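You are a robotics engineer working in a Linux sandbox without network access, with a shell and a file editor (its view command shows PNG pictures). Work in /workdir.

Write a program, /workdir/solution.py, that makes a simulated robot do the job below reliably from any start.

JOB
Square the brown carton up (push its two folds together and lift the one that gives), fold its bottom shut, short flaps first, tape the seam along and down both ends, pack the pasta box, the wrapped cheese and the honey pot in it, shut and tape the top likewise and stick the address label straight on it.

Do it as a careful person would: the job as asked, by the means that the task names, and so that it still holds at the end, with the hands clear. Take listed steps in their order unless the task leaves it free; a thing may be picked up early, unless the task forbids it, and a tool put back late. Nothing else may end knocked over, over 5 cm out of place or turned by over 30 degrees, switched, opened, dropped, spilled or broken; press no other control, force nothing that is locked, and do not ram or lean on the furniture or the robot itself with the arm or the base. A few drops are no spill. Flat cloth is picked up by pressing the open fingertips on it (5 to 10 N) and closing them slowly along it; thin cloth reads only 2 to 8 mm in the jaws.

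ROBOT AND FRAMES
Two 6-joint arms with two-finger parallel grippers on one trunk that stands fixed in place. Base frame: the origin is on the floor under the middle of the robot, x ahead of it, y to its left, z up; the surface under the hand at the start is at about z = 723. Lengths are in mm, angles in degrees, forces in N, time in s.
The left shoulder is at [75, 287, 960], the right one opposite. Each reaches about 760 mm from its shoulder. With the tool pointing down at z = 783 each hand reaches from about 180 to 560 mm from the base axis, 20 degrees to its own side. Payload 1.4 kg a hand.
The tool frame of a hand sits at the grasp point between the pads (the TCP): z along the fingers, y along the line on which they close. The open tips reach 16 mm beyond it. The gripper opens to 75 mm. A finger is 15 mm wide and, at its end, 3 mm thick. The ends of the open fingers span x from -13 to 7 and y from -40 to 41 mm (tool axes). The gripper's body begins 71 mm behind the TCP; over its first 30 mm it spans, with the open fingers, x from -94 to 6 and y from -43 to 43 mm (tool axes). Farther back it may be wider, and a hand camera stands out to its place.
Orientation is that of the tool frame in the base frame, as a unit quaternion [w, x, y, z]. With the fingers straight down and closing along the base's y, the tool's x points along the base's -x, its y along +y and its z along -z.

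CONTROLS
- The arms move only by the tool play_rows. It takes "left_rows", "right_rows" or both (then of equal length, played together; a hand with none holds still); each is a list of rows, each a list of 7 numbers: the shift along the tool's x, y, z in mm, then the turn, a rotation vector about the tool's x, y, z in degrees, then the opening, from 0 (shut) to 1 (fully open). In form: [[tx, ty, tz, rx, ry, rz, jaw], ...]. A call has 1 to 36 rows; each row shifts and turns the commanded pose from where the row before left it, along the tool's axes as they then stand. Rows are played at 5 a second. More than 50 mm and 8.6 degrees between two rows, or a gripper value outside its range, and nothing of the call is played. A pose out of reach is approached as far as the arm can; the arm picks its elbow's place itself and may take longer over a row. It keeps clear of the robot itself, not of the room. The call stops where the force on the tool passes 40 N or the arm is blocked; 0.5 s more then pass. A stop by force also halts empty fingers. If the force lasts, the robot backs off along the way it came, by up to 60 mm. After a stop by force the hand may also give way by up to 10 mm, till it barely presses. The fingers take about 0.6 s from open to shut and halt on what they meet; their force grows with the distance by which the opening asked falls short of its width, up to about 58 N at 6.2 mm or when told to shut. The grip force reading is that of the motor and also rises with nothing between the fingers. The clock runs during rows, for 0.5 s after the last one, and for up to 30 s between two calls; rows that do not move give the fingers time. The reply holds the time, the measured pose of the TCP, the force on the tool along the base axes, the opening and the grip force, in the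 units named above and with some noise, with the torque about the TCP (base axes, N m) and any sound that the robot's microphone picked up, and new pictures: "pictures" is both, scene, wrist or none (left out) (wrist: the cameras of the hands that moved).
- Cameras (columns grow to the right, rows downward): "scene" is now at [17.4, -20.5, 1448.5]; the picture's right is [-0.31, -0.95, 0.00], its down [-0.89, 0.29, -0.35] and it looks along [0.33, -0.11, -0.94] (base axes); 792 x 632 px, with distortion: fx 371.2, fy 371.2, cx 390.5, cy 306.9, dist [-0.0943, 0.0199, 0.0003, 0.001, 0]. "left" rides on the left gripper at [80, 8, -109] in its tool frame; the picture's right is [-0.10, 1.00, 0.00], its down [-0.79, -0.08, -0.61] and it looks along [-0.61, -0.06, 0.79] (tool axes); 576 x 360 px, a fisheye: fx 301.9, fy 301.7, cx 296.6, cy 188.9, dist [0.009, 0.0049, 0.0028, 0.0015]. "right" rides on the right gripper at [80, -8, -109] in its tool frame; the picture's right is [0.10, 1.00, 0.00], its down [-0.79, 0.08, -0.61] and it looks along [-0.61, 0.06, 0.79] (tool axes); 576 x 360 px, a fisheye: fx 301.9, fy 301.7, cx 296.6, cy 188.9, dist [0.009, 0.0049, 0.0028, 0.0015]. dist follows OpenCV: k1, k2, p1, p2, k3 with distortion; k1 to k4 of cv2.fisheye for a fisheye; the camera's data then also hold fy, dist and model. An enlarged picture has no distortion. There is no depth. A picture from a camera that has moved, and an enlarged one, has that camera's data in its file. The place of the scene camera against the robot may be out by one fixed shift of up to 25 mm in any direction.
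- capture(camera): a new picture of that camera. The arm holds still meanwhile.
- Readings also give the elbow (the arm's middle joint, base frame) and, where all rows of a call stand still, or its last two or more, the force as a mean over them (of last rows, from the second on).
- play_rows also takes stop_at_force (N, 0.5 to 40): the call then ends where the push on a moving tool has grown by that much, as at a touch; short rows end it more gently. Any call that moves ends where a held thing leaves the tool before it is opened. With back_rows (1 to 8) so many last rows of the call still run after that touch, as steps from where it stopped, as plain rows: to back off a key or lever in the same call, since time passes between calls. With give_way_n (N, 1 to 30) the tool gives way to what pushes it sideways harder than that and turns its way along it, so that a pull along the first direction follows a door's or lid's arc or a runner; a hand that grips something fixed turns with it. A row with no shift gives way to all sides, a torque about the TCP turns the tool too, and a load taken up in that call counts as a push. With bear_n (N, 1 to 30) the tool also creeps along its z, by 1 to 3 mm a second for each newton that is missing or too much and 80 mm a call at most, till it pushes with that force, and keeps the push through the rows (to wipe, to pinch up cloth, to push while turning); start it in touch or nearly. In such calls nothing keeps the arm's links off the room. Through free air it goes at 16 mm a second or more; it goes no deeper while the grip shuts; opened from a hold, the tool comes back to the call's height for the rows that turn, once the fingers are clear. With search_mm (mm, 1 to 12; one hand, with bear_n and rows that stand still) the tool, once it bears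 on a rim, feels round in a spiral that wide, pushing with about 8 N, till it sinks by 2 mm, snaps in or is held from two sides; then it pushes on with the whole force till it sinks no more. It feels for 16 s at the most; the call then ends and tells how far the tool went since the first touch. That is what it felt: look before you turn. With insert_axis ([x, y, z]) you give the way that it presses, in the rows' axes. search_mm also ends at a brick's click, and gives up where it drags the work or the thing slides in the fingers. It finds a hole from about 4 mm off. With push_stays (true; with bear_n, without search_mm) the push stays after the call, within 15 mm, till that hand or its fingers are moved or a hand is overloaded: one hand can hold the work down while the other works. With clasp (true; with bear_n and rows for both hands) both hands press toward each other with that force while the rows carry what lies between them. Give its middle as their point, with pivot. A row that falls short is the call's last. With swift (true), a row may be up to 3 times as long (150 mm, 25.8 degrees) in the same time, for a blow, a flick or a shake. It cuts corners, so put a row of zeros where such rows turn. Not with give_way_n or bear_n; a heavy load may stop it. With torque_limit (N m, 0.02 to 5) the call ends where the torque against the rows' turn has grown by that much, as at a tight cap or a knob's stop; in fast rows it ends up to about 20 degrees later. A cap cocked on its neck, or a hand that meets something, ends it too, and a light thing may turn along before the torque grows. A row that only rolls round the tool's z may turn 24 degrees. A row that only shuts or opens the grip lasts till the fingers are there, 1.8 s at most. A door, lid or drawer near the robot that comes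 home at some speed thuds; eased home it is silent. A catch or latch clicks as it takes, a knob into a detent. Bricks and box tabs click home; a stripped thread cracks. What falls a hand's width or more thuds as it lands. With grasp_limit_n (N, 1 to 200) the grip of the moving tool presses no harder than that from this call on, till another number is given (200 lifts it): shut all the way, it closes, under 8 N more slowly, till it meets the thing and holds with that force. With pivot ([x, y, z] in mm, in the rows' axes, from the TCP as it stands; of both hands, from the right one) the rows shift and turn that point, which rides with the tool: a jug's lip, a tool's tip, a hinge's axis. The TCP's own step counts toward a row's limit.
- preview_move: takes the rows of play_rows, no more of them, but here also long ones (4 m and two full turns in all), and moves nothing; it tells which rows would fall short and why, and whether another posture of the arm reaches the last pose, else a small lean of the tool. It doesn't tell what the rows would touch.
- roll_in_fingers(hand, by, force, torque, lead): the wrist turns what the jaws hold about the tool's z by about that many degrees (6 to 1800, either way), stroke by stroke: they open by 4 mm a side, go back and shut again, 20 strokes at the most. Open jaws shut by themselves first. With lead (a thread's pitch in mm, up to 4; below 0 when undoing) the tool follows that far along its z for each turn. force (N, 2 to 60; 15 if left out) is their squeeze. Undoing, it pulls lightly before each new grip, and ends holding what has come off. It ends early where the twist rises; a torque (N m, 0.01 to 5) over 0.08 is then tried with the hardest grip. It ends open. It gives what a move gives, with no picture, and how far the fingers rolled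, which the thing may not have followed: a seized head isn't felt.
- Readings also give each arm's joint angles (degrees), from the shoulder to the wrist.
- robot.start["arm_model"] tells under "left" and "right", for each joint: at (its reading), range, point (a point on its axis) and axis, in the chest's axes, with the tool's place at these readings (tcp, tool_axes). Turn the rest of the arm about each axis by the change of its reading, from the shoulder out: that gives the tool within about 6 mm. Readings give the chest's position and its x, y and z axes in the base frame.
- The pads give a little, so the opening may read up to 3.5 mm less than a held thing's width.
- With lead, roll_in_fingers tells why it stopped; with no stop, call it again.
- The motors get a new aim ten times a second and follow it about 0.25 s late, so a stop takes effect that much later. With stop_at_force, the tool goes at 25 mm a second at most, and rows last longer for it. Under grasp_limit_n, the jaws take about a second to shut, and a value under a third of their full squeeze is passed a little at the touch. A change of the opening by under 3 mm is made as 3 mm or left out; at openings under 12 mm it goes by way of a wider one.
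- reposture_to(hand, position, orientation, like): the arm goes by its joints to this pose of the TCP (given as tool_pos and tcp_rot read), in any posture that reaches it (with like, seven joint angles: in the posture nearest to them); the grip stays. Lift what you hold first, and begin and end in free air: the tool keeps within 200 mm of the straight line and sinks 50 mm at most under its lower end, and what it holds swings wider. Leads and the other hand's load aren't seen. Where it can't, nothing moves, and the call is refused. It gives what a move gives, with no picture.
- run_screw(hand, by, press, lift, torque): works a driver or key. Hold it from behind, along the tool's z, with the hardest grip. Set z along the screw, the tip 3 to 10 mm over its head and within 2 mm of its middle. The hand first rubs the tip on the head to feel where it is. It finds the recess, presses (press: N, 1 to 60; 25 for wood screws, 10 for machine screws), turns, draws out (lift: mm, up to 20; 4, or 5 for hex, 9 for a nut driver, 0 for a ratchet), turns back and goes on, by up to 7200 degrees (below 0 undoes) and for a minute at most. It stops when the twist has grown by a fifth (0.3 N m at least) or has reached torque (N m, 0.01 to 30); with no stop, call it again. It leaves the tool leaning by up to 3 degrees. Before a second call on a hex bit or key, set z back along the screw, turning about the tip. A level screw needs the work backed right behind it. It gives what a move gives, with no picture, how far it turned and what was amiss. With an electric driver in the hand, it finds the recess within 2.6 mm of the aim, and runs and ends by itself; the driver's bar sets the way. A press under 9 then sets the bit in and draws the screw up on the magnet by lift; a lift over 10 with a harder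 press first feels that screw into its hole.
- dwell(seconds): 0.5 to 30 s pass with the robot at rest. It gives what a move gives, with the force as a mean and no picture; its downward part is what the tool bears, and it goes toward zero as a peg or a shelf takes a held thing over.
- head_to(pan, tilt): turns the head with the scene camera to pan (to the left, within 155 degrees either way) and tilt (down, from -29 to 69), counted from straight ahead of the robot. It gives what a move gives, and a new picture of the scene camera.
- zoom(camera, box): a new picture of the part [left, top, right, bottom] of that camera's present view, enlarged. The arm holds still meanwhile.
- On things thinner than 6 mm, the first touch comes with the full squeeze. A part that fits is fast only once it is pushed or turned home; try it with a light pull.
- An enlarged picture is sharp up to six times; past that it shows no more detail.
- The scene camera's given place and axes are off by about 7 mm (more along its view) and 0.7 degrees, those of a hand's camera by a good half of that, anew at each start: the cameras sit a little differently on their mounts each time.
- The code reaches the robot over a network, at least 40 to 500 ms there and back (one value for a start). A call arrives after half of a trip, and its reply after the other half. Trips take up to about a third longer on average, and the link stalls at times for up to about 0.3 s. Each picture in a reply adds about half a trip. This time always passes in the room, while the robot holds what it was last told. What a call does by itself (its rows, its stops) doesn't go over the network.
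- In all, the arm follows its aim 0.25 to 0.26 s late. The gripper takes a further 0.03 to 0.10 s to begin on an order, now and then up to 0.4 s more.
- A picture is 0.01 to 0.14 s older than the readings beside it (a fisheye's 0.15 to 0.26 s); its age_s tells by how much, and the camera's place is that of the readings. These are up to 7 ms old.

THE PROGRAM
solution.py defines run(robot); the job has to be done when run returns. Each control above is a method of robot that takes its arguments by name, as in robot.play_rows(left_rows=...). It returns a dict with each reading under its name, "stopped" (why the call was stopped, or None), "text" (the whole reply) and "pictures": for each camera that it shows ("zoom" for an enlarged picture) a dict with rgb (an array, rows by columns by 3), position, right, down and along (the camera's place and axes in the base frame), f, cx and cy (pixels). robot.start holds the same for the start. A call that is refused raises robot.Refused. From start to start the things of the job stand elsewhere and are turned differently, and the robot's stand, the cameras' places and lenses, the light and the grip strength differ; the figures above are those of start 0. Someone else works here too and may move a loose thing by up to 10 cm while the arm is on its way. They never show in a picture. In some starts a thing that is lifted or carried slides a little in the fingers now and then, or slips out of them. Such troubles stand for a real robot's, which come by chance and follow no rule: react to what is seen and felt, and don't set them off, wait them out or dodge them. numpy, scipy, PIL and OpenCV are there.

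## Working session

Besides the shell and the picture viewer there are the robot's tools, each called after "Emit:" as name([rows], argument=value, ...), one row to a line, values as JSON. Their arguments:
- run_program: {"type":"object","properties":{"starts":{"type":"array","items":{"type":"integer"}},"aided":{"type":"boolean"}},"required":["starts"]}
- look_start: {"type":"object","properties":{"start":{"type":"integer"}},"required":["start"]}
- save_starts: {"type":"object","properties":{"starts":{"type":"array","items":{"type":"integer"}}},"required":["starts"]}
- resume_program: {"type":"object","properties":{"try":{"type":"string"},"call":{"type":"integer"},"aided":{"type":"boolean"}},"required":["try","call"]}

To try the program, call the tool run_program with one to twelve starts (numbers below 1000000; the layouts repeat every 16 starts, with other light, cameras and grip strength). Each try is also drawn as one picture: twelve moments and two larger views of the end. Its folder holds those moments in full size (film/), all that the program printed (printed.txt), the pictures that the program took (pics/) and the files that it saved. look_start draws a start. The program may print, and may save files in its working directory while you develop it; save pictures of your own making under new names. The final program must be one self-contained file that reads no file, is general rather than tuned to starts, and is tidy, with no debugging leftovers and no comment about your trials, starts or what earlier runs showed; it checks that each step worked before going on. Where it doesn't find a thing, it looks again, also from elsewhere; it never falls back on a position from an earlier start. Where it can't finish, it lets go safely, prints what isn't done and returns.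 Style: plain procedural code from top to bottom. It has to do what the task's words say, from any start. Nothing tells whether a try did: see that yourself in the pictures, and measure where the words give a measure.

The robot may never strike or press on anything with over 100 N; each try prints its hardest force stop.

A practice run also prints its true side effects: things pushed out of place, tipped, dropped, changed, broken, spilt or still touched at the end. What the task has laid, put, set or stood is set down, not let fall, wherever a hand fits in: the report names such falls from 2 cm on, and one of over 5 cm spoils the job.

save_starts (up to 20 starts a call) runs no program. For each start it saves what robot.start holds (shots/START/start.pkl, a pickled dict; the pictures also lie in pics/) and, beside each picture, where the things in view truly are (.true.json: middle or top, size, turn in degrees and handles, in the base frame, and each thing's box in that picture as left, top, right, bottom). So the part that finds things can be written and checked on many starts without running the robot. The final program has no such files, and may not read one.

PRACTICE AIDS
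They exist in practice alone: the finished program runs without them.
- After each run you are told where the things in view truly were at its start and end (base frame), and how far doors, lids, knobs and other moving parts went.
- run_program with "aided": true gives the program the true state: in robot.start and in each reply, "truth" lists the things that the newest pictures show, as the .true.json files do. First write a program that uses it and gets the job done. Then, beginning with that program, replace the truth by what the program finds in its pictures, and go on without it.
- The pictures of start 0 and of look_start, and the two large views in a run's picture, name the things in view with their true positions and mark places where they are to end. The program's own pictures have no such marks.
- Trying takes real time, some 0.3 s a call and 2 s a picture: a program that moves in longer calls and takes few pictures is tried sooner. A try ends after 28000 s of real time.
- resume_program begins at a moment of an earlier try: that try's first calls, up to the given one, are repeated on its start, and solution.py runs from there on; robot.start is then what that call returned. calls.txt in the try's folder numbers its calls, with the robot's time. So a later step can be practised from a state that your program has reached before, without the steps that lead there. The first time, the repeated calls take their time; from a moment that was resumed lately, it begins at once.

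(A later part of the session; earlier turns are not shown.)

Emit:
run_program(starts=[0,1,2,3,4,5,6,7], aided=true)

```text
start 0: the program ran to its end; ended at 42 s after 38 calls; force stops 0; side effects: none; picture: runs/064_start0/film.png
truly, at the start (base frame, mm): pasta box middle [340.0, 210.0, 750.0], turned -87.0 degrees; brown carton inside top [310.0, -35.0, 806.0], turned -90.0 degrees; wrapped cheese middle [230.0, 200.0, 740.0], turned -147.0 degrees; honey pot middle [317.0, -559.0, 751.0], turned -86.0 degrees; address label middle [480.0, 200.0, 795.0], turned -90.0 degrees; brown carton back wall middle [355.0, -195.0, 734.0], turned to 178.0 degrees (shut 90.0, open 0.0); brown carton back bottom flap middle [264.0, -195.0, 734.0], turned to 0.0 degrees (shut 90.0, open 0.0); brown carton front bottom flap middle [264.0, -35.0, 725.0], turned to 0.0 degrees (shut 90.0, open 0.0); brown carton left wall middle [355.0, 5.0, 731.0], turned to 2.0 degrees (shut 90.0, open 0.0); brown carton left bottom flap middle [268.0, 5.0, 731.0], turned to 0.0 degrees (shut 90.0, open 0.0); brown carton back top flap middle [446.0, -195.0, 734.0], turned to 0.0 degrees (shut 90.0, open 0.0); brown carton front top flap middle [446.0, -35.0, 725.0], turned to 0.0 degrees (shut 90.0, open 0.0); brown carton left top flap middle [442.0, 5.0, 731.0], turned to 0.0 degrees (shut 90.0, open 0.0); label feeder middle [506.0, 200.0, 757.0], turned -90.0 degrees; red tape gun middle [358.0, -420.0, 749.0], turned 0.0 degrees
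truly, at the end (base frame, mm): brown carton middle [355.0, -35.0, 725.0], turned -90.0 degrees; pasta box middle [340.0, 210.0, 750.0], turned -87.0 degrees; brown carton inside top [310.0, -35.0, 806.0], turned -90.0 degrees; honey pot middle [317.0, -559.0, 751.0], turned -86.0 degrees; address label middle [480.0, 200.0, 795.0], turned -90.0 degrees; red tape gun middle [358.0, -420.0, 749.0], turned 0.0 degrees; carton leaflet middle [649.0, -425.0, 853.0], turned -90.0 degrees; brown carton right wall middle [355.0, -235.0, 728.0], turned to 2.0 degrees (shut 90.0, open 0.0); brown carton right bottom flap middle [267.0, -235.0, 728.0], turned to -0.0 degrees (shut 90.0, open 0.0); brown carton right top flap middle [442.0, -235.0, 728.0], turned to -0.0 degrees (shut 90.0, open 0.0); brown carton back wall middle [355.0, -195.0, 734.0], turned to 178.0 degrees (shut 90.0, open 0.0); brown carton back bottom flap middle [264.0, -195.0, 734.0], turned to 0.0 degrees (shut 90.0, open 0.0); label feeder middle [506.0, 200.0, 757.0], turned -90.0 degrees; brown carton back top flap middle [446.0, -195.0, 734.0], turned to 0.0 degrees (shut 90.0, open 0.0)
truly, parts that move: brown carton back wall turns from 90 (shut) to 0 (open) degrees: 178 at the start, 178 to 178 on the way, 178 at the end; brown carton back bottom flap turns from 90 (shut) to 0 (open) degrees: 0 at the start, 0 to 0 on the way, 0 at the end; brown carton front bottom flap turns from 90 (shut) to 0 (open) degrees: 0 at the start, 0 to 0 on the way, 0 at the end; brown carton left wall turns from 90 (shut) to 0 (open) degrees: 2 at the start, 2 to 2 on the way, 2 at the end; brown carton left bottom flap turns from 90 (shut) to 0 (open) degrees: 0 at the start, 0 to 0 on the way, 0 at the end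; brown carton back top flap turns from 90 (shut) to 0 (open) degrees: 0 at the start, 0 to 0 on the way, 0 at the end; brown carton front top flap turns from 90 (shut) to 0 (open) degrees: 0 at the start, 0 to 0 on the way, -0 at the end; brown carton left top flap turns from 90 (shut) to 0 (open) degrees: 0 at the start, 0 to 0.3 on the way, 0.3 at the end

start 1: the program ran to its end; ended at 42 s after 38 calls; force stops 0; side effects: none; picture: runs/064_start1/film.png
truly, at the start (base frame, mm): brown carton middle [347.0, -33.0, 725.0], turned -71.0 degrees; pasta box middle [466.0, 378.0, 750.0], turned -25.0 degrees; brown carton inside top [305.0, -48.0, 806.0], turned -71.0 degrees; wrapped cheese middle [313.0, 285.0, 740.0], turned -74.0 degrees; honey pot middle [277.0, -519.0, 751.0], turned 102.0 degrees; address label middle [634.0, 184.0, 795.0], turned -87.0 degrees; brown carton front bottom flap middle [261.0, -63.0, 725.0], turned to 0.0 degrees (shut 90.0, open 0.0); brown carton back bottom flap middle [314.0, -214.0, 734.0], turned to 0.0 degrees (shut 90.0, open 0.0); brown carton back wall middle [400.0, -184.0, 734.0], turned to 178.0 degrees (shut 90.0, open 0.0); brown carton left bottom flap middle [251.0, -24.0, 731.0], turned to 0.0 degrees (shut 90.0, open 0.0); brown carton left wall middle [334.0, 5.0, 731.0], turned to 2.0 degrees (shut 90.0, open 0.0); brown carton front top flap middle [433.0, -3.0, 725.0], turned to 0.0 degrees (shut 90.0, open 0.0); brown carton back top flap middle [486.0, -154.0, 734.0], turned to 0.0 degrees (shut 90.0, open 0.0); brown carton left top flap middle [416.0, 34.0, 731.0], turned to 0.0 degrees (shut 90.0, open 0.0); red tape gun middle [406.0, -376.0, 749.0], turned 0.0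 degrees; label feeder middle [660.0, 185.0, 757.0], turned -87.0 degrees
truly, at the end (base frame, mm): brown carton middle [347.0, -33.0, 725.0], turned -71.0 degrees; pasta box middle [466.0, 378.0, 750.0], turned -25.0 degrees; brown carton inside top [305.0, -48.0, 807.0], turned -71.0 degrees; honey pot middle [277.0, -519.0, 751.0], turned 102.0 degrees; address label middle [634.0, 184.0, 795.0], turned -87.0 degrees; red tape gun middle [406.0, -376.0, 749.0], turned 0.0 degrees; brown carton right bottom flap middle [331.0, -251.0, 728.0], turned to -0.0 degrees (shut 90.0, open 0.0); brown carton back bottom flap middle [314.0, -214.0, 734.0], turned to 0.0 degrees (shut 90.0, open 0.0); brown carton right wall middle [413.0, -222.0, 728.0], turned to 2.0 degrees (shut 90.0, open 0.0); brown carton back wall middle [400.0, -184.0, 734.0], turned to 178.0 degrees (shut 90.0, open 0.0)
truly, parts that move: brown carton front bottom flap turns from 90 (shut) to 0 (open) degrees: 0 at the start, 0 to 0 on the way, 0 at the end; brown carton back bottom flap turns from 90 (shut) to 0 (open) degrees: 0 at the start, 0 to 0 on the way, 0 at the end; brown carton back wall turns from 90 (shut) to 0 (open) degrees: 178 at the start, 178 to 178 on the way, 178 at the end; brown carton left bottom flap turns from 90 (shut) to 0 (open) degrees: 0 at the start, 0 to 0 on the way, 0 at the end; brown carton left wall turns from 90 (shut) to 0 (open) degrees: 2 at the start, 2 to 2 on the way, 2 at the end; brown carton front top flap turns from 90 (shut) to 0 (open) degrees: 0 at the start, 0 to 0 on the way, -0 at the end; brown carton back top flap turns from 90 (shut) to 0 (open) degrees: 0 at the start, 0 to 0 on the way, 0 at the end; brown carton left top flap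 turns from 90 (shut) to 0 (open) degrees: 0 at the start, 0 to 0.4 on the way, 0.4 at the end

start 2: the program ran to its end; ended at 49 s after 38 calls; force stops 0; side effects: none; picture: runs/064_start2/film.png
truly, at the start (base frame, mm): pasta box middle [483.0, 317.0, 750.0], turned 14.0 degrees; brown carton inside top [503.0, 112.0, 806.0], turned -116.0 degrees; wrapped cheese middle [380.0, 429.0, 740.0], turned -72.0 degrees; honey pot middle [539.0, -402.0, 751.0], turned 1.0 degrees; address label middle [729.0, 291.0, 795.0], turned -79.0 degrees; brown carton right bottom flap middle [378.0, -50.0, 728.0], turned to -0.0 degrees (shut 90.0, open 0.0); brown carton back bottom flap middle [392.0, -12.0, 734.0], turned to 0.0 degrees (shut 90.0, open 0.0); brown carton left bottom flap middle [482.0, 166.0, 731.0], turned to 0.0 degrees (shut 90.0, open 0.0); brown carton back wall middle [474.0, -52.0, 734.0], turned to 178.0 degrees (shut 90.0, open 0.0); brown carton front bottom flap middle [461.0, 132.0, 725.0], turned to 0.0 degrees (shut 90.0, open 0.0); brown carton left wall middle [561.0, 128.0, 731.0], turned to 2.0 degrees (shut 90.0, open 0.0); brown carton back top flap middle [556.0, -91.0, 734.0], turned to 0.0 degrees (shut 90.0, open 0.0); red tape gun middle [519.0, -293.0, 749.0], turned -1.0 degrees; brown carton left top flap middle [639.0, 90.0, 731.0], turned to 0.0 degrees (shut 90.0, open 0.0); brown carton front top flap middle [626.0, 53.0, 725.0], turned to 0.0 degrees (shut 90.0, open 0.0)
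truly, at the end (base frame, mm): brown carton middle [542.0, 93.0, 725.0], turned -115.0 degrees; pasta box middle [483.0, 317.0, 750.0], turned 14.0 degrees; brown carton inside top [502.0, 112.0, 806.0], turned -115.0 degrees; honey pot middle [539.0, -402.0, 751.0], turned 1.0 degrees; address label middle [729.0, 291.0, 795.0], turned -79.0 degrees; red tape gun middle [519.0, -293.0, 749.0], turned -1.0 degrees
truly, parts that move: brown carton right bottom flap turns from 90 (shut) to 0 (open) degrees: -0 at the start, -0 to -0 on the way, -0 at the end; brown carton back bottom flap turns from 90 (shut) to 0 (open) degrees: 0 at the start, 0 to 0.4 on the way, 0.4 at the end; brown carton left bottom flap turns from 90 (shut) to 0 (open) degrees: 0 at the start, 0 to 0 on the way, -0 at the end; brown carton back wall turns from 90 (shut) to 0 (open) degrees: 178 at the start, 178 to 178 on the way, 178 at the end; brown carton front bottom flap turns from 90 (shut) to 0 (open) degrees: 0 at the start, 0 to 0 on the way, 0 at the end; brown carton left wall turns from 90 (shut) to 0 (open) degrees: 2 at the start, 2 to 2 on the way, 2 at the end; brown carton back top flap turns from 90 (shut) to 0 (open) degrees: 0 at the start, 0 to 0 on the way, 0 at the end; brown carton left top flap turns from 90 (shut) to 0 (open) degrees: 0 at the start, 0 to 0 on the way, -0 at the end

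start 3: the program ran to its end; ended at 47 s after 38 calls; force stops 0; side effects: none; picture: runs/064_start3/film.png
truly, at the start (base frame, mm): pasta box middle [571.0, 416.0, 750.0], turned 106.0 degrees; brown carton inside top [462.0, 145.0, 806.0], turned -100.0 degrees; wrapped cheese middle [368.0, 443.0, 740.0], turned 52.0 degrees; honey pot middle [415.0, -389.0, 751.0], turned -172.0 degrees; address label middle [760.0, 306.0, 795.0], turned -84.0 degrees; brown carton back bottom flap middle [388.0, -4.0, 734.0], turned to 0.0 degrees (shut 90.0, open 0.0); brown carton left bottom flap middle [428.0, 192.0, 731.0], turned to 0.0 degrees (shut 90.0, open 0.0); brown carton back wall middle [478.0, -20.0, 734.0], turned to 178.0 degrees (shut 90.0, open 0.0); brown carton front bottom flap middle [417.0, 153.0, 725.0], turned to 0.0 degrees (shut 90.0, open 0.0); brown carton left wall middle [514.0, 176.0, 731.0], turned to 2.0 degrees (shut 90.0, open 0.0); brown carton back top flap middle [568.0, -37.0, 734.0], turned to 0.0 degrees (shut 90.0, open 0.0); red tape gun middle [524.0, -251.0, 749.0], turned -4.0 degrees; brown carton front top flap middle [596.0, 121.0, 725.0], turned to 0.0 degrees (shut 90.0, open 0.0); brown carton left top flap middle [600.0, 161.0, 731.0], turned to 0.0 degrees (shut 90.0, open 0.0)
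truly, at the end (base frame, mm): brown carton middle [506.0, 137.0, 725.0], turned -100.0 degrees; pasta box middle [571.0, 416.0, 750.0], turned 106.0 degrees; brown carton inside top [463.0, 145.0, 807.0], turned -100.0 degrees; honey pot middle [415.0, -389.0, 751.0], turned -172.0 degrees; address label middle [760.0, 306.0, 795.0], turned -84.0 degrees; red tape gun middle [524.0, -251.0, 749.0], turned -4.0 degrees; brown carton left bottom flap middle [428.0, 192.0, 731.0], turned to 0.0 degrees (shut 90.0, open 0.0)
truly, parts that move: brown carton back bottom flap turns from 90 (shut) to 0 (open) degrees: 0 at the start, 0 to 0.4 on the way, 0.4 at the end; brown carton left bottom flap turns from 90 (shut) to 0 (open) degrees: 0 at the start, 0 to 0 on the way, 0 at the end; brown carton back wall turns from 90 (shut) to 0 (open) degrees: 178 at the start, 178 to 178 on the way, 178 at the end; brown carton front bottom flap turns from 90 (shut) to 0 (open) degrees: 0 at the start, 0 to 0 on the way, -0 at the end; brown carton left wall turns from 90 (shut) to 0 (open) degrees: 2 at the start, 2 to 2 on the way, 2 at the end; brown carton back top flap turns from 90 (shut) to 0 (open) degrees: 0 at the start, 0 to 0 on the way, 0 at the end; brown carton front top flap turns from 90 (shut) to 0 (open) degrees: 0 at the start, 0 to 0 on the way, -0 at the end; brown carton left top flap turns from 90 (shut) to 0 (open) degrees: 0 at the start, 0 to 0 on the way, 0 at the end

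start 4: the program ran to its end; ended at 49 s after 38 calls; force stops 0; side effects: none; picture: runs/064_start4/film.png
truly, at the start (base frame, mm): brown carton middle [381.0, -36.0, 725.0], turned -99.0 degrees; pasta box middle [370.0, 260.0, 750.0], turned -82.0 degrees; brown carton inside top [337.0, -29.0, 806.0], turned -99.0 degrees; wrapped cheese middle [320.0, 405.0, 740.0], turned -13.0 degrees; honey pot middle [408.0, -543.0, 751.0], turned -33.0 degrees; address label middle [562.0, 274.0, 795.0], turned -70.0 degrees; brown carton front bottom flap middle [291.0, -22.0, 725.0], turned to 0.0 degrees (shut 90.0, open 0.0); brown carton back bottom flap middle [267.0, -180.0, 734.0], turned to 0.0 degrees (shut 90.0, open 0.0); brown carton back wall middle [357.0, -194.0, 734.0], turned to 178.0 degrees (shut 90.0, open 0.0); brown carton left bottom flap middle [301.0, 17.0, 731.0], turned to 0.0 degrees (shut 90.0, open 0.0); brown carton left wall middle [387.0, 4.0, 731.0], turned to 2.0 degrees (shut 90.0, open 0.0); brown carton front top flap middle [471.0, -50.0, 725.0], turned to 0.0 degrees (shut 90.0, open 0.0); brown carton back top flap middle [447.0, -208.0, 734.0], turned to 0.0 degrees (shut 90.0, open 0.0); brown carton left top flap middle [474.0, -9.0, 731.0], turned to 0.0 degrees (shut 90.0, open 0.0); label feeder middle [586.0, 283.0, 757.0], turned -70.0 degrees; red tape gun middle [398.0, -394.0, 749.0], turned 9.0 degrees
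truly, at the end (base frame, mm): brown carton middle [381.0, -36.0, 725.0], turned -99.0 degrees; pasta box middle [370.0, 260.0, 750.0], turned -82.0 degrees; brown carton inside top [337.0, -29.0, 806.0], turned -99.0 degrees; honey pot middle [408.0, -543.0, 751.0], turned -33.0 degrees; address label middle [562.0, 274.0, 795.0], turned -70.0 degrees; red tape gun middle [398.0, -394.0, 749.0], turned 9.0 degrees; brown carton right wall middle [351.0, -234.0, 728.0], turned to 2.0 degrees (shut 90.0, open 0.0); brown carton right top flap middle [437.0, -247.0, 728.0], turned to -0.0 degrees (shut 90.0, open 0.0); brown carton right bottom flap middle [264.0, -220.0, 728.0], turned to -0.0 degrees (shut 90.0, open 0.0); brown carton back wall middle [357.0, -194.0, 734.0], turned to 178.0 degrees (shut 90.0, open 0.0); brown carton back top flap middle [447.0, -208.0, 734.0], turned to 0.0 degrees (shut 90.0, open 0.0); label feeder middle [586.0, 283.0, 757.0], turned -70.0 degrees; brown carton back bottom flap middle [267.0, -180.0, 734.0], turned to 0.0 degrees (shut 90.0, open 0.0)
truly, parts that move: brown carton front bottom flap turns from 90 (shut) to 0 (open) degrees: 0 at the start, 0 to 0 on the way, -0 at the end; brown carton back bottom flap turns from 90 (shut) to 0 (open) degrees: 0 at the start, 0 to 0 on the way, 0 at the end; brown carton back wall turns from 90 (shut) to 0 (open) degrees: 178 at the start, 178 to 178 on the way, 178 at the end; brown carton left bottom flap turns from 90 (shut) to 0 (open) degrees: 0 at the start, 0 to 0 on the way, 0 at the end; brown carton left wall turns from 90 (shut) to 0 (open) degrees: 2 at the start, 2 to 2 on the way, 2 at the end; brown carton front top flap turns from 90 (shut) to 0 (open) degrees: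 0 at the start, 0 to 0 on the way, 0 at the end; brown carton back top flap turns from 90 (shut) to 0 (open) degrees: 0 at the start, 0 to 0 on the way, 0 at the end; brown carton left top flap turns from 90 (shut) to 0 (open) degrees: 0 at the start, 0 to 0 on the way, 0 at the end

start 5: the program ran to its end; ended at 44 s after 38 calls; force stops 0; side effects: none; picture: runs/064_start5/film.png
truly, at the start (base frame, mm): brown carton middle [347.0, 25.0, 725.0], turned -69.0 degrees; pasta box middle [386.0, 386.0, 750.0], turned -60.0 degrees; brown carton inside top [306.0, 9.0, 806.0], turned -69.0 degrees; wrapped cheese middle [281.0, 316.0, 740.0], turned -72.0 degrees; honey pot middle [280.0, -481.0, 751.0], turned 53.0 degrees; address label middle [569.0, 312.0, 795.0], turned -81.0 degrees; brown carton front bottom flap middle [262.0, -8.0, 725.0], turned to 0.0 degrees (shut 90.0, open 0.0); brown carton left bottom flap middle [251.0, 30.0, 731.0], turned to 0.0 degrees (shut 90.0, open 0.0); brown carton back bottom flap middle [321.0, -157.0, 734.0], turned to 0.0 degrees (shut 90.0, open 0.0); brown carton left top flap middle [414.0, 94.0, 731.0], turned to 0.0 degrees (shut 90.0, open 0.0); brown carton left wall middle [333.0, 62.0, 731.0], turned to 2.0 degrees (shut 90.0, open 0.0); brown carton back wall middle [406.0, -124.0, 734.0], turned to 178.0 degrees (shut 90.0, open 0.0); brown carton front top flap middle [432.0, 58.0, 725.0], turned to 0.0 degrees (shut 90.0, open 0.0); brown carton back top flap middle [491.0, -90.0, 734.0], turned to 0.0 degrees (shut 90.0, open 0.0); label feeder middle [595.0, 316.0, 757.0], turned -81.0 degrees; red tape gun middle [411.0, -343.0, 749.0], turned -4.0 degrees
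truly, at the end (base frame, mm): brown carton inside top [306.0, 9.0, 806.0], turned -69.0 degrees; honey pot middle [280.0, -481.0, 751.0], turned 53.0 degrees; address label middle [569.0, 312.0, 795.0], turned -81.0 degrees; red tape gun middle [411.0, -343.0, 749.0], turned -4.0 degrees; label feeder middle [595.0, 316.0, 757.0], turned -81.0 degrees; brown carton right bottom flap middle [339.0, -193.0, 728.0], turned to -0.0 degrees (shut 90.0, open 0.0)
truly, parts that move: brown carton front bottom flap turns from 90 (shut) to 0 (open) degrees: 0 at the start, 0 to 0 on the way, 0 at the end; brown carton left bottom flap turns from 90 (shut) to 0 (open) degrees: 0 at the start, 0 to 0 on the way, 0 at the end; brown carton back bottom flap turns from 90 (shut) to 0 (open) degrees: 0 at the start, 0 to 0 on the way, 0 at the end; brown carton left top flap turns from 90 (shut) to 0 (open) degrees: 0 at the start, 0 to 0 on the way, 0 at the end; brown carton left wall turns from 90 (shut) to 0 (open) degrees: 2 at the start, 2 to 2 on the way, 2 at the end; brown carton back wall turns from 90 (shut) to 0 (open) degrees: 178 at the start, 178 to 178 on the way, 178 at the end; brown carton front top flap turns from 90 (shut) to 0 (open) degrees: 0 at the start, 0 to 0 on the way, 0 at the end; brown carton back top flap turns from 90 (shut) to 0 (open) degrees: 0 at the start, 0 to 0 on the way, 0 at the end

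start 6: the program ran to its end; ended at 41 s after 38 calls; force stops 0; side effects: none; picture: runs/064_start6/film.png
truly, at the start (base frame, mm): brown carton middle [367.0, 33.0, 725.0], turned -83.0 degrees; pasta box middle [402.0, 379.0, 750.0], turned 109.0 degrees; brown carton inside top [323.0, 27.0, 806.0], turned -83.0 degrees; wrapped cheese middle [277.0, 313.0, 740.0], turned -92.0 degrees; honey pot middle [313.0, -483.0, 751.0], turned 83.0 degrees; address label middle [539.0, 347.0, 795.0], turned -113.0 degrees; brown carton back bottom flap middle [295.0, -137.0, 734.0], turned to 0.0 degrees (shut 90.0, open 0.0); brown carton front bottom flap middle [277.0, 22.0, 725.0], turned to 0.0 degrees (shut 90.0, open 0.0); brown carton left bottom flap middle [276.0, 62.0, 731.0], turned to 0.0 degrees (shut 90.0, open 0.0); brown carton back wall middle [386.0, -126.0, 734.0], turned to 178.0 degrees (shut 90.0, open 0.0); brown carton left wall middle [362.0, 72.0, 731.0], turned to 2.0 degrees (shut 90.0, open 0.0); brown carton back top flap middle [477.0, -115.0, 734.0], turned to 0.0 degrees (shut 90.0, open 0.0); brown carton front top flap middle [458.0, 43.0, 725.0], turned to 0.0 degrees (shut 90.0, open 0.0); brown carton left top flap middle [449.0, 83.0, 731.0], turned to 0.0 degrees (shut 90.0, open 0.0); red tape gun middle [418.0, -326.0, 749.0], turned -1.0 degrees; label feeder middle [563.0, 337.0, 757.0], turned -113.0 degrees
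truly, at the end (base frame, mm): brown carton middle [367.0, 33.0, 725.0], turned -83.0 degrees; brown carton inside top [323.0, 27.0, 806.0], turned -83.0 degrees; honey pot middle [313.0, -483.0, 751.0], turned 83.0 degrees; address label middle [539.0, 347.0, 795.0], turned -113.0 degrees; red tape gun middle [418.0, -326.0, 749.0], turned -1.0 degrees; label feeder middle [563.0, 337.0, 757.0], turned -113.0 degrees; brown carton right bottom flap middle [304.0, -176.0, 728.0], turned to -0.0 degrees (shut 90.0, open 0.0)
truly, parts that move: brown carton back bottom flap turns from 90 (shut) to 0 (open) degrees: 0 at the start, 0 to 0 on the way, 0 at the end; brown carton front bottom flap turns from 90 (shut) to 0 (open) degrees: 0 at the start, 0 to 0 on the way, 0 at the end; brown carton left bottom flap turns from 90 (shut) to 0 (open) degrees: 0 at the start, 0 to 0 on the way, 0 at the end; brown carton back wall turns from 90 (shut) to 0 (open) degrees: 178 at the start, 178 to 178 on the way, 178 at the end; brown carton left wall turns from 90 (shut) to 0 (open) degrees: 2 at the start, 2 to 2 on the way, 2 at the end; brown carton back top flap turns from 90 (shut) to 0 (open) degrees: 0 at the start, 0 to 0 on the way, 0 at the end; brown carton front top flap turns from 90 (shut) to 0 (open) degrees: 0 at the start, 0 to 0 on the way, 0 at the end; brown carton left top flap turns from 90 (shut) to 0 (open) degrees: 0 at the start, 0 to 0 on the way, 0 at the end

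start 7: the program ran to its end; ended at 57 s after 38 calls; force stops 0; side effects: none; picture: runs/064_start7/film.png
truly, at the start (base frame, mm): brown carton middle [317.0, 16.0, 725.0], turned -84.0 degrees; pasta box middle [403.0, 271.0, 750.0], turned 16.0 degrees; brown carton inside top [273.0, 11.0, 806.0], turned -84.0 degrees; wrapped cheese middle [271.0, 322.0, 740.0], turned -164.0 degrees; honey pot middle [339.0, -452.0, 751.0], turned 59.0 degrees; address label middle [564.0, 333.0, 795.0], turned -112.0 degrees; brown carton back wall middle [334.0, -143.0, 734.0], turned to 178.0 degrees (shut 90.0, open 0.0); brown carton back bottom flap middle [243.0, -153.0, 734.0], turned to 0.0 degrees (shut 90.0, open 0.0); brown carton back top flap middle [425.0, -133.0, 734.0], turned to 0.0 degrees (shut 90.0, open 0.0); brown carton left top flap middle [400.0, 65.0, 731.0], turned to 0.0 degrees (shut 90.0, open 0.0); brown carton left wall middle [313.0, 56.0, 731.0], turned to 2.0 degrees (shut 90.0, open 0.0); brown carton front bottom flap middle [226.0, 6.0, 725.0], turned to 0.0 degrees (shut 90.0, open 0.0); brown carton front top flap middle [408.0, 26.0, 725.0], turned to 0.0 degrees (shut 90.0, open 0.0); brown carton left bottom flap middle [226.0, 47.0, 731.0], turned to 0.0 degrees (shut 90.0, open 0.0); red tape gun middle [408.0, -320.0, 749.0], turned 0.0 degrees; label feeder middle [588.0, 324.0, 757.0], turned -112.0 degrees
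truly, at the end (base frame, mm): pasta box middle [403.0, 271.0, 750.0], turned 16.0 degrees; honey pot middle [339.0, -452.0, 751.0], turned 59.0 degrees; address label middle [564.0, 333.0, 795.0], turned -112.0 degrees; red tape gun middle [408.0, -320.0, 749.0], turned 0.0 degrees; label feeder middle [588.0, 324.0, 757.0], turned -112.0 degrees; brown carton right wall middle [338.0, -183.0, 728.0], turned to 2.0 degrees (shut 90.0, open 0.0); brown carton right bottom flap middle [252.0, -192.0, 728.0], turned to -0.0 degrees (shut 90.0, open 0.0)
truly, parts that move: brown carton back wall turns from 90 (shut) to 0 (open) degrees: 178 at the start, 178 to 178 on the way, 178 at the end; brown carton back bottom flap turns from 90 (shut) to 0 (open) degrees: 0 at the start, 0 to 0 on the way, 0 at the end; brown carton back top flap turns from 90 (shut) to 0 (open) degrees: 0 at the start, 0 to 0 on the way, 0 at the end; brown carton left top flap turns from 90 (shut) to 0 (open) degrees: 0 at the start, 0 to 0.4 on the way, 0.4 at the end; brown carton left wall turns from 90 (shut) to 0 (open) degrees: 2 at the start, 2 to 2 on the way, 2 at the end; brown carton front bottom flap turns from 90 (shut) to 0 (open) degrees: 0 at the start, 0 to 0 on the way, 0 at the end; brown carton front top flap turns from 90 (shut) to 0 (open) degrees: 0 at the start, 0 to 0 on the way, -0 at the end; brown carton left bottom flap turns from 90 (shut) to 0 (open) degrees: 0 at the start, 0 to 0 on the way, 0 at the end
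```

```bash
cd /workdir/runs; ls -d 06[4-9]*; ls 064_start0/pics | head -60; cat 064*/log.txt | head -c 1500
```

```text
064_start0
064_start1
064_start2
064_start3
064_start4
064_start5
064_start6
064_start7
000_left.json
000_left.png
000_right.json
000_right.png
000_scene.json
000_scene.png
001_scene.json
001_scene.png
003_scene.json
003_scene.png
004_zoom.json
004_zoom.png
005_zoom.json
005_zoom.png
006_zoom.json
006_zoom.png
007_zoom.json
007_zoom.png
009_left.json
009_left.png
010_zoom.json
010_zoom.png
013_left.json
013_left.png
014_zoom.json
014_zoom.png
016_left.json
016_left.png
017_zoom.json
017_zoom.png
021_left.json
021_left.png
022_zoom.json
022_zoom.png
027_right.json
027_right.png
028_zoom.json
028_zoom.png
030_right.json
030_right.png
031_zoom.json
031_zoom.png
033_right.json
033_right.png
034_zoom.json
034_zoom.png
038_right.json
038_right.png
039_zoom.json
039_zoom.png
043_scene.json
043_scene.png
```

Emit:
run_program(starts=[8,9,10,11,12,13,14,15], aided=true)

```text
start 8: the program ran to its end; ended at 42 s after 38 calls; force stops 0; side effects: none; picture: runs/065_start8/film.png
truly, at the start (base frame, mm): pasta box middle [392.0, 477.0, 750.0], turned -6.0 degrees; brown carton inside top [460.0, 115.0, 806.0], turned -90.0 degrees; wrapped cheese middle [414.0, 325.0, 740.0], turned -175.0 degrees; honey pot middle [376.0, -453.0, 751.0], turned 50.0 degrees; address label middle [630.0, 350.0, 795.0], turned -90.0 degrees; brown carton left bottom flap middle [418.0, 155.0, 731.0], turned to 0.0 degrees (shut 90.0, open 0.0); brown carton back bottom flap middle [414.0, -45.0, 734.0], turned to 0.0 degrees (shut 90.0, open 0.0); brown carton front bottom flap middle [414.0, 115.0, 725.0], turned to 0.0 degrees (shut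 90.0, open 0.0); brown carton left wall middle [505.0, 155.0, 731.0], turned to 2.0 degrees (shut 90.0, open 0.0); brown carton back wall middle [505.0, -45.0, 734.0], turned to 178.0 degrees (shut 90.0, open 0.0); brown carton left top flap middle [592.0, 155.0, 731.0], turned to 0.0 degrees (shut 90.0, open 0.0); brown carton front top flap middle [596.0, 115.0, 725.0], turned to 0.0 degrees (shut 90.0, open 0.0); label feeder middle [656.0, 350.0, 757.0], turned -90.0 degrees; brown carton back top flap middle [596.0, -45.0, 734.0], turned to 0.0 degrees (shut 90.0, open 0.0); red tape gun middle [509.0, -270.0, 749.0], turned 0.0 degrees
truly, at the end (base frame, mm): brown carton middle [505.0, 115.0, 725.0], turned -90.0 degrees; brown carton inside top [460.0, 115.0, 807.0], turned -90.0 degrees; wrapped cheese middle [414.0, 325.0, 740.0], turned -175.0 degrees; honey pot middle [376.0, -453.0, 751.0], turned 50.0 degrees; address label middle [630.0, 350.0, 795.0], turned -90.0 degrees; red tape gun middle [509.0, -270.0, 749.0], turned 0.0 degrees
truly, parts that move: brown carton left bottom flap turns from 90 (shut) to 0 (open) degrees: 0 at the start, 0 to 0 on the way, 0 at the end; brown carton back bottom flap turns from 90 (shut) to 0 (open) degrees: 0 at the start, 0 to 0.5 on the way, 0.5 at the end; brown carton front bottom flap turns from 90 (shut) to 0 (open) degrees: 0 at the start, 0 to 0 on the way, 0 at the end; brown carton left wall turns from 90 (shut) to 0 (open) degrees: 2 at the start, 2 to 2 on the way, 2 at the end; brown carton back wall turns from 90 (shut) to 0 (open) degrees: 178 at the start, 178 to 178 on the way, 178 at the end; brown carton left top flap turns from 90 (shut) to 0 (open) degrees: 0 at the start, 0 to 0 on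 the way, 0 at the end; brown carton front top flap turns from 90 (shut) to 0 (open) degrees: 0 at the start, 0 to 0 on the way, 0 at the end; brown carton back top flap turns from 90 (shut) to 0 (open) degrees: 0 at the start, 0 to 0 on the way, 0 at the end

start 9: the program ran to its end; ended at 50 s after 38 calls; force stops 0; side effects: none; picture: runs/065_start9/film.png
truly, at the start (base frame, mm): brown carton middle [466.0, 163.0, 725.0], turned -81.0 degrees; pasta box middle [534.0, 461.0, 750.0], turned 21.0 degrees; brown carton inside top [422.0, 156.0, 806.0], turned -81.0 degrees; wrapped cheese middle [392.0, 469.0, 740.0], turned 20.0 degrees; honey pot middle [387.0, -392.0, 751.0], turned -165.0 degrees; address label middle [647.0, 389.0, 795.0], turned -94.0 degrees; brown carton back bottom flap middle [401.0, -10.0, 734.0], turned to 0.0 degrees (shut 90.0, open 0.0); brown carton front bottom flap middle [376.0, 148.0, 725.0], turned to 0.0 degrees (shut 90.0, open 0.0); brown carton left bottom flap middle [373.0, 188.0, 731.0], turned to 0.0 degrees (shut 90.0, open 0.0); brown carton back wall middle [492.0, 5.0, 734.0], turned to 178.0 degrees (shut 90.0, open 0.0); brown carton left wall middle [459.0, 202.0, 731.0], turned to 2.0 degrees (shut 90.0, open 0.0); brown carton left top flap middle [546.0, 217.0, 731.0], turned to 0.0 degrees (shut 90.0, open 0.0); brown carton back top flap middle [582.0, 20.0, 734.0], turned to 0.0 degrees (shut 90.0, open 0.0); brown carton front top flap middle [556.0, 178.0, 725.0], turned to 0.0 degrees (shut 90.0, open 0.0); red tape gun middle [528.0, -228.0, 749.0], turned 1.0 degrees; label feeder middle [673.0, 388.0, 757.0], turned -94.0 degrees
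truly, at the end (base frame, mm): brown carton middle [466.0, 163.0, 725.0], turned -81.0 degrees; pasta box middle [534.0, 461.0, 750.0], turned 21.0 degrees; brown carton inside top [422.0, 156.0, 807.0], turned -81.0 degrees; honey pot middle [387.0, -392.0, 751.0], turned -165.0 degrees; address label middle [647.0, 389.0, 795.0], turned -94.0 degrees; brown carton left bottom flap middle [373.0, 188.0, 731.0], turned to 0.0 degrees (shut 90.0, open 0.0); brown carton left wall middle [459.0, 202.0, 731.0], turned to 2.0 degrees (shut 90.0, open 0.0); label feeder middle [673.0, 388.0, 757.0], turned -94.0 degrees
truly, parts that move: brown carton back bottom flap turns from 90 (shut) to 0 (open) degrees: 0 at the start, 0 to 0.4 on the way, 0.4 at the end; brown carton front bottom flap turns from 90 (shut) to 0 (open) degrees: 0 at the start, 0 to 0 on the way, -0 at the end; brown carton left bottom flap turns from 90 (shut) to 0 (open) degrees: 0 at the start, 0 to 0 on the way, 0 at the end; brown carton back wall turns from 90 (shut) to 0 (open) degrees: 178 at the start, 178 to 178 on the way, 178 at the end; brown carton left wall turns from 90 (shut) to 0 (open) degrees: 2 at the start, 2 to 2 on the way, 2 at the end; brown carton left top flap turns from 90 (shut) to 0 (open) degrees: 0 at the start, 0 to 0 on the way, 0 at the end; brown carton back top flap turns from 90 (shut) to 0 (open) degrees: 0 at the start, 0 to 0 on the way, 0 at the end; brown carton front top flap turns from 90 (shut) to 0 (open) degrees: 0 at the start, 0 to 0 on the way, -0 at the end

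start 10: the program ran to its end; ended at 42 s after 38 calls; force stops 0; side effects: none; picture: runs/065_start10/film.png
truly, at the start (base frame, mm): pasta box middle [517.0, 396.0, 750.0], turned 133.0 degrees; brown carton inside top [407.0, 114.0, 806.0], turned -91.0 degrees; wrapped cheese middle [321.0, 364.0, 740.0], turned 144.0 degrees; honey pot middle [398.0, -456.0, 751.0], turned 46.0 degrees; address label middle [665.0, 279.0, 795.0], turned -112.0 degrees; brown carton back bottom flap middle [356.0, -45.0, 734.0], turned to 0.0 degrees (shut 90.0, open 0.0); brown carton front bottom flap middle [360.0, 115.0, 725.0], turned to 0.0 degrees (shut 90.0, open 0.0); brown carton back wall middle [448.0, -47.0, 734.0], turned to 178.0 degrees (shut 90.0, open 0.0); brown carton left bottom flap middle [365.0, 155.0, 731.0], turned to 0.0 degrees (shut 90.0, open 0.0); brown carton left wall middle [452.0, 153.0, 731.0], turned to 2.0 degrees (shut 90.0, open 0.0); brown carton back top flap middle [539.0, -50.0, 734.0], turned to 0.0 degrees (shut 90.0, open 0.0); brown carton front top flap middle [543.0, 110.0, 725.0], turned to 0.0 degrees (shut 90.0, open 0.0); brown carton left top flap middle [540.0, 150.0, 731.0], turned to 0.0 degrees (shut 90.0, open 0.0); red tape gun middle [443.0, -330.0, 749.0], turned 4.0 degrees
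truly, at the end (base frame, mm): brown carton middle [451.0, 112.0, 725.0], turned -91.0 degrees; pasta box middle [517.0, 396.0, 750.0], turned 133.0 degrees; brown carton inside top [407.0, 114.0, 807.0], turned -91.0 degrees; honey pot middle [398.0, -456.0, 751.0], turned 46.0 degrees; address label middle [665.0, 279.0, 795.0], turned -112.0 degrees; red tape gun middle [443.0, -330.0, 749.0], turned 4.0 degrees
truly, parts that move: brown carton back bottom flap turns from 90 (shut) to 0 (open) degrees: 0 at the start, 0 to 0 on the way, 0 at the end; brown carton front bottom flap turns from 90 (shut) to 0 (open) degrees: 0 at the start, 0 to 0 on the way, -0 at the end; brown carton back wall turns from 90 (shut) to 0 (open) degrees: 178 at the start, 178 to 178 on the way, 178 at the end; brown carton left bottom flap turns from 90 (shut) to 0 (open) degrees: 0 at the start, 0 to 0 on the way, 0 at the end; brown carton left wall turns from 90 (shut) to 0 (open) degrees: 2 at the start, 2 to 2 on the way, 2 at the end; brown carton back top flap turns from 90 (shut) to 0 (open) degrees: 0 at the start, 0 to 0 on the way, 0 at the end; brown carton front top flap turns from 90 (shut) to 0 (open) degrees: 0 at the start, 0 to 0 on the way, -0 at the end; brown carton left top flap turns from 90 (shut) to 0 (open) degrees: 0 at the start, 0 to 0 on the way, 0 at the end

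start 11: the program ran to its end; ended at 43 s after 38 calls; force stops 0; side effects: none; picture: runs/065_start11/film.png
truly, at the start (base frame, mm): brown carton middle [423.0, 155.0, 725.0], turned -75.0 degrees; pasta box middle [380.0, 426.0, 750.0], turned 135.0 degrees; brown carton inside top [380.0, 144.0, 806.0], turned -75.0 degrees; wrapped cheese middle [404.0, 553.0, 740.0], turned 29.0 degrees; honey pot middle [355.0, -373.0, 751.0], turned -99.0 degrees; address label middle [521.0, 421.0, 795.0], turned -115.0 degrees; brown carton back bottom flap middle [376.0, -23.0, 734.0], turned to 0.0 degrees (shut 90.0, open 0.0); brown carton front bottom flap middle [334.0, 131.0, 725.0], turned to 0.0 degrees (shut 90.0, open 0.0); brown carton left bottom flap middle [328.0, 171.0, 731.0], turned to 0.0 degrees (shut 90.0, open 0.0); brown carton back wall middle [464.0, 1.0, 734.0], turned to 178.0 degrees (shut 90.0, open 0.0); brown carton left wall middle [412.0, 194.0, 731.0], turned to 2.0 degrees (shut 90.0, open 0.0); red tape gun middle [400.0, -229.0, 749.0], turned 3.0 degrees; brown carton back top flap middle [552.0, 24.0, 734.0], turned to 0.0 degrees (shut 90.0, open 0.0); brown carton front top flap middle [511.0, 179.0, 725.0], turned to 0.0 degrees (shut 90.0, open 0.0); brown carton left top flap middle [497.0, 216.0, 731.0], turned to 0.0 degrees (shut 90.0, open 0.0)
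truly, at the end (base frame, mm): brown carton middle [423.0, 155.0, 725.0], turned -75.0 degrees; brown carton inside top [380.0, 144.0, 807.0], turned -75.0 degrees; honey pot middle [355.0, -373.0, 751.0], turned -99.0 degrees; address label middle [521.0, 421.0, 795.0], turned -115.0 degrees; label feeder middle [545.0, 410.0, 757.0], turned -115.0 degrees; red tape gun middle [400.0, -229.0, 749.0], turned 3.0 degrees; brown carton left wall middle [412.0, 194.0, 731.0], turned to 2.0 degrees (shut 90.0, open 0.0); brown carton left top flap middle [497.0, 216.0, 731.0], turned to 0.0 degrees (shut 90.0, open 0.0); brown carton left bottom flap middle [328.0, 171.0, 731.0], turned to 0.0 degrees (shut 90.0, open 0.0)
truly, parts that move: brown carton back bottom flap turns from 90 (shut) to 0 (open) degrees: 0 at the start, 0 to 0 on the way, 0 at the end; brown carton front bottom flap turns from 90 (shut) to 0 (open) degrees: 0 at the start, 0 to 0 on the way, 0 at the end; brown carton left bottom flap turns from 90 (shut) to 0 (open) degrees: 0 at the start, 0 to 0 on the way, 0 at the end; brown carton back wall turns from 90 (shut) to 0 (open) degrees: 178 at the start, 178 to 178 on the way, 178 at the end; brown carton left wall turns from 90 (shut) to 0 (open) degrees: 2 at the start, 2 to 2 on the way, 2 at the end; brown carton back top flap turns from 90 (shut) to 0 (open) degrees: 0 at the start, -0.3 to 0 on the way, -0.3 at the end; brown carton front top flap turns from 90 (shut) to 0 (open) degrees: 0 at the start, 0 to 0 on the way, -0 at the end; brown carton left top flap turns from 90 (shut) to 0 (open) degrees: 0 at the start, 0 to 0 on the way, 0 at the end

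start 12: the program ran to its end; ended at 43 s after 38 calls; force stops 0; side effects: none; picture: runs/065_start12/film.png
truly, at the start (base frame, mm): brown carton middle [450.0, 67.0, 725.0], turned -87.0 degrees; pasta box middle [507.0, 426.0, 750.0], turned 89.0 degrees; brown carton inside top [406.0, 65.0, 806.0], turned -87.0 degrees; wrapped cheese middle [390.0, 324.0, 740.0], turned -136.0 degrees; honey pot middle [480.0, -476.0, 751.0], turned -87.0 degrees; address label middle [664.0, 313.0, 795.0], turned -95.0 degrees; brown carton left bottom flap middle [361.0, 102.0, 731.0], turned to 0.0 degrees (shut 90.0, open 0.0); brown carton left wall middle [448.0, 107.0, 731.0], turned to 2.0 degrees (shut 90.0, open 0.0); brown carton front bottom flap middle [359.0, 62.0, 725.0], turned to 0.0 degrees (shut 90.0, open 0.0); brown carton back bottom flap middle [368.0, -97.0, 734.0], turned to 0.0 degrees (shut 90.0, open 0.0); brown carton left top flap middle [535.0, 112.0, 731.0], turned to 0.0 degrees (shut 90.0, open 0.0); brown carton back wall middle [459.0, -92.0, 734.0], turned to 178.0 degrees (shut 90.0, open 0.0); brown carton front top flap middle [541.0, 72.0, 725.0], turned to 0.0 degrees (shut 90.0, open 0.0); brown carton back top flap middle [550.0, -88.0, 734.0], turned to 0.0 degrees (shut 90.0, open 0.0); label feeder middle [689.0, 310.0, 757.0], turned -95.0 degrees; red tape gun middle [489.0, -322.0, 749.0], turned 0.0 degrees
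truly, at the end (base frame, mm): brown carton middle [450.0, 67.0, 725.0], turned -87.0 degrees; pasta box middle [507.0, 426.0, 750.0], turned 89.0 degrees; brown carton inside top [406.0, 65.0, 806.0], turned -87.0 degrees; honey pot middle [480.0, -476.0, 751.0], turned -87.0 degrees; address label middle [664.0, 313.0, 795.0], turned -95.0 degrees; red tape gun middle [489.0, -322.0, 749.0], turned 0.0 degrees
truly, parts that move: brown carton left bottom flap turns from 90 (shut) to 0 (open) degrees: 0 at the start, 0 to 0 on the way, 0 at the end; brown carton left wall turns from 90 (shut) to 0 (open) degrees: 2 at the start, 2 to 2 on the way, 2 at the end; brown carton front bottom flap turns from 90 (shut) to 0 (open) degrees: 0 at the start, 0 to 0 on the way, 0 at the end; brown carton back bottom flap turns from 90 (shut) to 0 (open) degrees: 0 at the start, 0 to 0 on the way, 0 at the end; brown carton left top flap turns from 90 (shut) to 0 (open) degrees: 0 at the start, 0 to 0 on the way, 0 at the end; brown carton back wall turns from 90 (shut) to 0 (open) degrees: 178 at the start, 178 to 178 on the way, 178 at the end; brown carton front top flap turns from 90 (shut) to 0 (open) degrees: 0 at the start, 0 to 0 on the way, 0 at the end; brown carton back top flap turns from 90 (shut) to 0 (open) degrees: 0 at the start, 0 to 0 on the way, 0 at the end

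start 13: the program ran to its end; ended at 43 s after 38 calls; force stops 0; side effects: none; picture: runs/065_start13/film.png
truly, at the start (base frame, mm): pasta box middle [471.0, 286.0, 750.0], turned 88.0 degrees; brown carton inside top [410.0, 65.0, 806.0], turned -90.0 degrees; wrapped cheese middle [341.0, 289.0, 740.0], turned 23.0 degrees; honey pot middle [375.0, -431.0, 751.0], turned 39.0 degrees; address label middle [580.0, 300.0, 795.0], turned -90.0 degrees; brown carton back bottom flap middle [364.0, -95.0, 734.0], turned to 0.0 degrees (shut 90.0, open 0.0); brown carton left bottom flap middle [368.0, 105.0, 731.0], turned to 0.0 degrees (shut 90.0, open 0.0); brown carton front bottom flap middle [364.0, 65.0, 725.0], turned to 0.0 degrees (shut 90.0, open 0.0); brown carton left wall middle [455.0, 105.0, 731.0], turned to 2.0 degrees (shut 90.0, open 0.0); brown carton back wall middle [455.0, -95.0, 734.0], turned to 178.0 degrees (shut 90.0, open 0.0); brown carton left top flap middle [542.0, 105.0, 731.0], turned to 0.0 degrees (shut 90.0, open 0.0); label feeder middle [606.0, 300.0, 757.0], turned -90.0 degrees; brown carton front top flap middle [546.0, 65.0, 725.0], turned to 0.0 degrees (shut 90.0, open 0.0); brown carton back top flap middle [546.0, -95.0, 734.0], turned to 0.0 degrees (shut 90.0, open 0.0); red tape gun middle [458.0, -320.0, 749.0], turned 0.0 degrees
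truly, at the end (base frame, mm): brown carton middle [455.0, 65.0, 725.0], turned -90.0 degrees; pasta box middle [471.0, 286.0, 750.0], turned 88.0 degrees; brown carton inside top [410.0, 65.0, 806.0], turned -90.0 degrees; honey pot middle [375.0, -431.0, 751.0], turned 39.0 degrees; address label middle [580.0, 300.0, 795.0], turned -90.0 degrees; red tape gun middle [458.0, -320.0, 749.0], turned 0.0 degrees; label feeder middle [606.0, 300.0, 757.0], turned -90.0 degrees
truly, parts that move: brown carton back bottom flap turns from 90 (shut) to 0 (open) degrees: 0 at the start, 0 to 0 on the way, 0 at the end; brown carton left bottom flap turns from 90 (shut) to 0 (open) degrees: 0 at the start, 0 to 0 on the way, 0 at the end; brown carton front bottom flap turns from 90 (shut) to 0 (open) degrees: 0 at the start, 0 to 0 on the way, 0 at the end; brown carton left wall turns from 90 (shut) to 0 (open) degrees: 2 at the start, 2 to 2 on the way, 2 at the end; brown carton back wall turns from 90 (shut) to 0 (open) degrees: 178 at the start, 178 to 178 on the way, 178 at the end; brown carton left top flap turns from 90 (shut) to 0 (open) degrees: 0 at the start, 0 to 0 on the way, 0 at the end; brown carton front top flap turns from 90 (shut) to 0 (open) degrees: 0 at the start, 0 to 0 on the way, 0 at the end; brown carton back top flap turns from 90 (shut) to 0 (open) degrees: 0 at the start, 0 to 0 on the way, 0 at the end

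start 14: the program ran to its end; ended at 54 s after 38 calls; force stops 0; side effects: none; picture: runs/065_start14/film.png
truly, at the start (base frame, mm): brown carton middle [405.0, 65.0, 725.0], turned -90.0 degrees; pasta box middle [424.0, 338.0, 750.0], turned 160.0 degrees; brown carton inside top [360.0, 65.0, 806.0], turned -90.0 degrees; wrapped cheese middle [283.0, 407.0, 740.0], turned 38.0 degrees; honey pot middle [325.0, -448.0, 751.0], turned -25.0 degrees; address label middle [530.0, 300.0, 795.0], turned -90.0 degrees; brown carton back bottom flap middle [314.0, -95.0, 734.0], turned to 0.0 degrees (shut 90.0, open 0.0); brown carton front bottom flap middle [314.0, 65.0, 725.0], turned to 0.0 degrees (shut 90.0, open 0.0); brown carton back wall middle [405.0, -95.0, 734.0], turned to 178.0 degrees (shut 90.0, open 0.0); brown carton left bottom flap middle [318.0, 105.0, 731.0], turned to 0.0 degrees (shut 90.0, open 0.0); brown carton left wall middle [405.0, 105.0, 731.0], turned to 2.0 degrees (shut 90.0, open 0.0); brown carton back top flap middle [496.0, -95.0, 734.0], turned to 0.0 degrees (shut 90.0, open 0.0); brown carton front top flap middle [496.0, 65.0, 725.0], turned to 0.0 degrees (shut 90.0, open 0.0); label feeder middle [556.0, 300.0, 757.0], turned -90.0 degrees; brown carton left top flap middle [492.0, 105.0, 731.0], turned to 0.0 degrees (shut 90.0, open 0.0); red tape gun middle [408.0, -320.0, 749.0], turned 0.0 degrees
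truly, at the end (base frame, mm): brown carton middle [405.0, 65.0, 725.0], turned -90.0 degrees; pasta box middle [424.0, 338.0, 750.0], turned 160.0 degrees; brown carton inside top [360.0, 65.0, 806.0], turned -90.0 degrees; honey pot middle [325.0, -448.0, 751.0], turned -25.0 degrees; address label middle [530.0, 300.0, 795.0], turned -90.0 degrees; red tape gun middle [408.0, -320.0, 749.0], turned 0.0 degrees; label feeder middle [556.0, 300.0, 757.0], turned -90.0 degrees
truly, parts that move: brown carton back bottom flap turns from 90 (shut) to 0 (open) degrees: 0 at the start, 0 to 0 on the way, 0 at the end; brown carton front bottom flap turns from 90 (shut) to 0 (open) degrees: 0 at the start, 0 to 0 on the way, 0 at the end; brown carton back wall turns from 90 (shut) to 0 (open) degrees: 178 at the start, 178 to 178 on the way, 178 at the end; brown carton left bottom flap turns from 90 (shut) to 0 (open) degrees: 0 at the start, 0 to 0 on the way, 0 at the end; brown carton left wall turns from 90 (shut) to 0 (open) degrees: 2 at the start, 2 to 2 on the way, 2 at the end; brown carton back top flap turns from 90 (shut) to 0 (open) degrees: 0 at the start, 0 to 0 on the way, 0 at the end; brown carton front top flap turns from 90 (shut) to 0 (open) degrees: 0 at the start, 0 to 0 on the way, 0 at the end; brown carton left top flap turns from 90 (shut) to 0 (open) degrees: 0 at the start, 0 to 0 on the way, 0 at the end

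start 15: the program ran to its end; ended at 59 s after 38 calls; force stops 0; side effects: none; picture: runs/065_start15/film.png
truly, at the start (base frame, mm): pasta box middle [294.0, 333.0, 750.0], turned 56.0 degrees; brown carton inside top [389.0, 115.0, 806.0], turned -98.0 degrees; wrapped cheese middle [317.0, 467.0, 740.0], turned -90.0 degrees; honey pot middle [435.0, -445.0, 751.0], turned 113.0 degrees; address label middle [511.0, 359.0, 795.0], turned -82.0 degrees; brown carton back bottom flap middle [322.0, -37.0, 734.0], turned to 0.0 degrees (shut 90.0, open 0.0); brown carton left bottom flap middle [352.0, 160.0, 731.0], turned to 0.0 degrees (shut 90.0, open 0.0); brown carton back wall middle [412.0, -49.0, 734.0], turned to 178.0 degrees (shut 90.0, open 0.0); brown carton front bottom flap middle [343.0, 121.0, 725.0], turned to 0.0 degrees (shut 90.0, open 0.0); brown carton left wall middle [439.0, 149.0, 731.0], turned to 2.0 degrees (shut 90.0, open 0.0); label feeder middle [537.0, 363.0, 757.0], turned -82.0 degrees; brown carton back top flap middle [503.0, -62.0, 734.0], turned to 0.0 degrees (shut 90.0, open 0.0); brown carton left top flap middle [526.0, 137.0, 731.0], turned to 0.0 degrees (shut 90.0, open 0.0); brown carton front top flap middle [524.0, 97.0, 725.0], turned to 0.0 degrees (shut 90.0, open 0.0); red tape gun middle [429.0, -296.0, 749.0], turned -1.0 degrees
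truly, at the end (base frame, mm): brown carton middle [434.0, 109.0, 725.0], turned -98.0 degrees; brown carton inside top [389.0, 115.0, 806.0], turned -98.0 degrees; honey pot middle [435.0, -445.0, 751.0], turned 113.0 degrees; address label middle [511.0, 359.0, 795.0], turned -82.0 degrees; red tape gun middle [429.0, -296.0, 749.0], turned -1.0 degrees; label feeder middle [537.0, 363.0, 757.0], turned -82.0 degrees
truly, parts that move: brown carton back bottom flap turns from 90 (shut) to 0 (open) degrees: 0 at the start, 0 to 0 on the way, 0 at the end; brown carton left bottom flap turns from 90 (shut) to 0 (open) degrees: 0 at the start, 0 to 0 on the way, 0 at the end; brown carton back wall turns from 90 (shut) to 0 (open) degrees: 178 at the start, 178 to 178 on the way, 178 at the end; brown carton front bottom flap turns from 90 (shut) to 0 (open) degrees: 0 at the start, 0 to 0 on the way, 0 at the end; brown carton left wall turns from 90 (shut) to 0 (open) degrees: 2 at the start, 2 to 2 on the way, 2 at the end; brown carton back top flap turns from 90 (shut) to 0 (open) degrees: 0 at the start, 0 to 0 on the way, 0 at the end; brown carton left top flap turns from 90 (shut) to 0 (open) degrees: 0 at the start, 0 to 0 on the way, 0 at the end; brown carton front top flap turns from 90 (shut) to 0 (open) degrees: 0 at the start, 0 to 0 on the way, 0 at the end
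```

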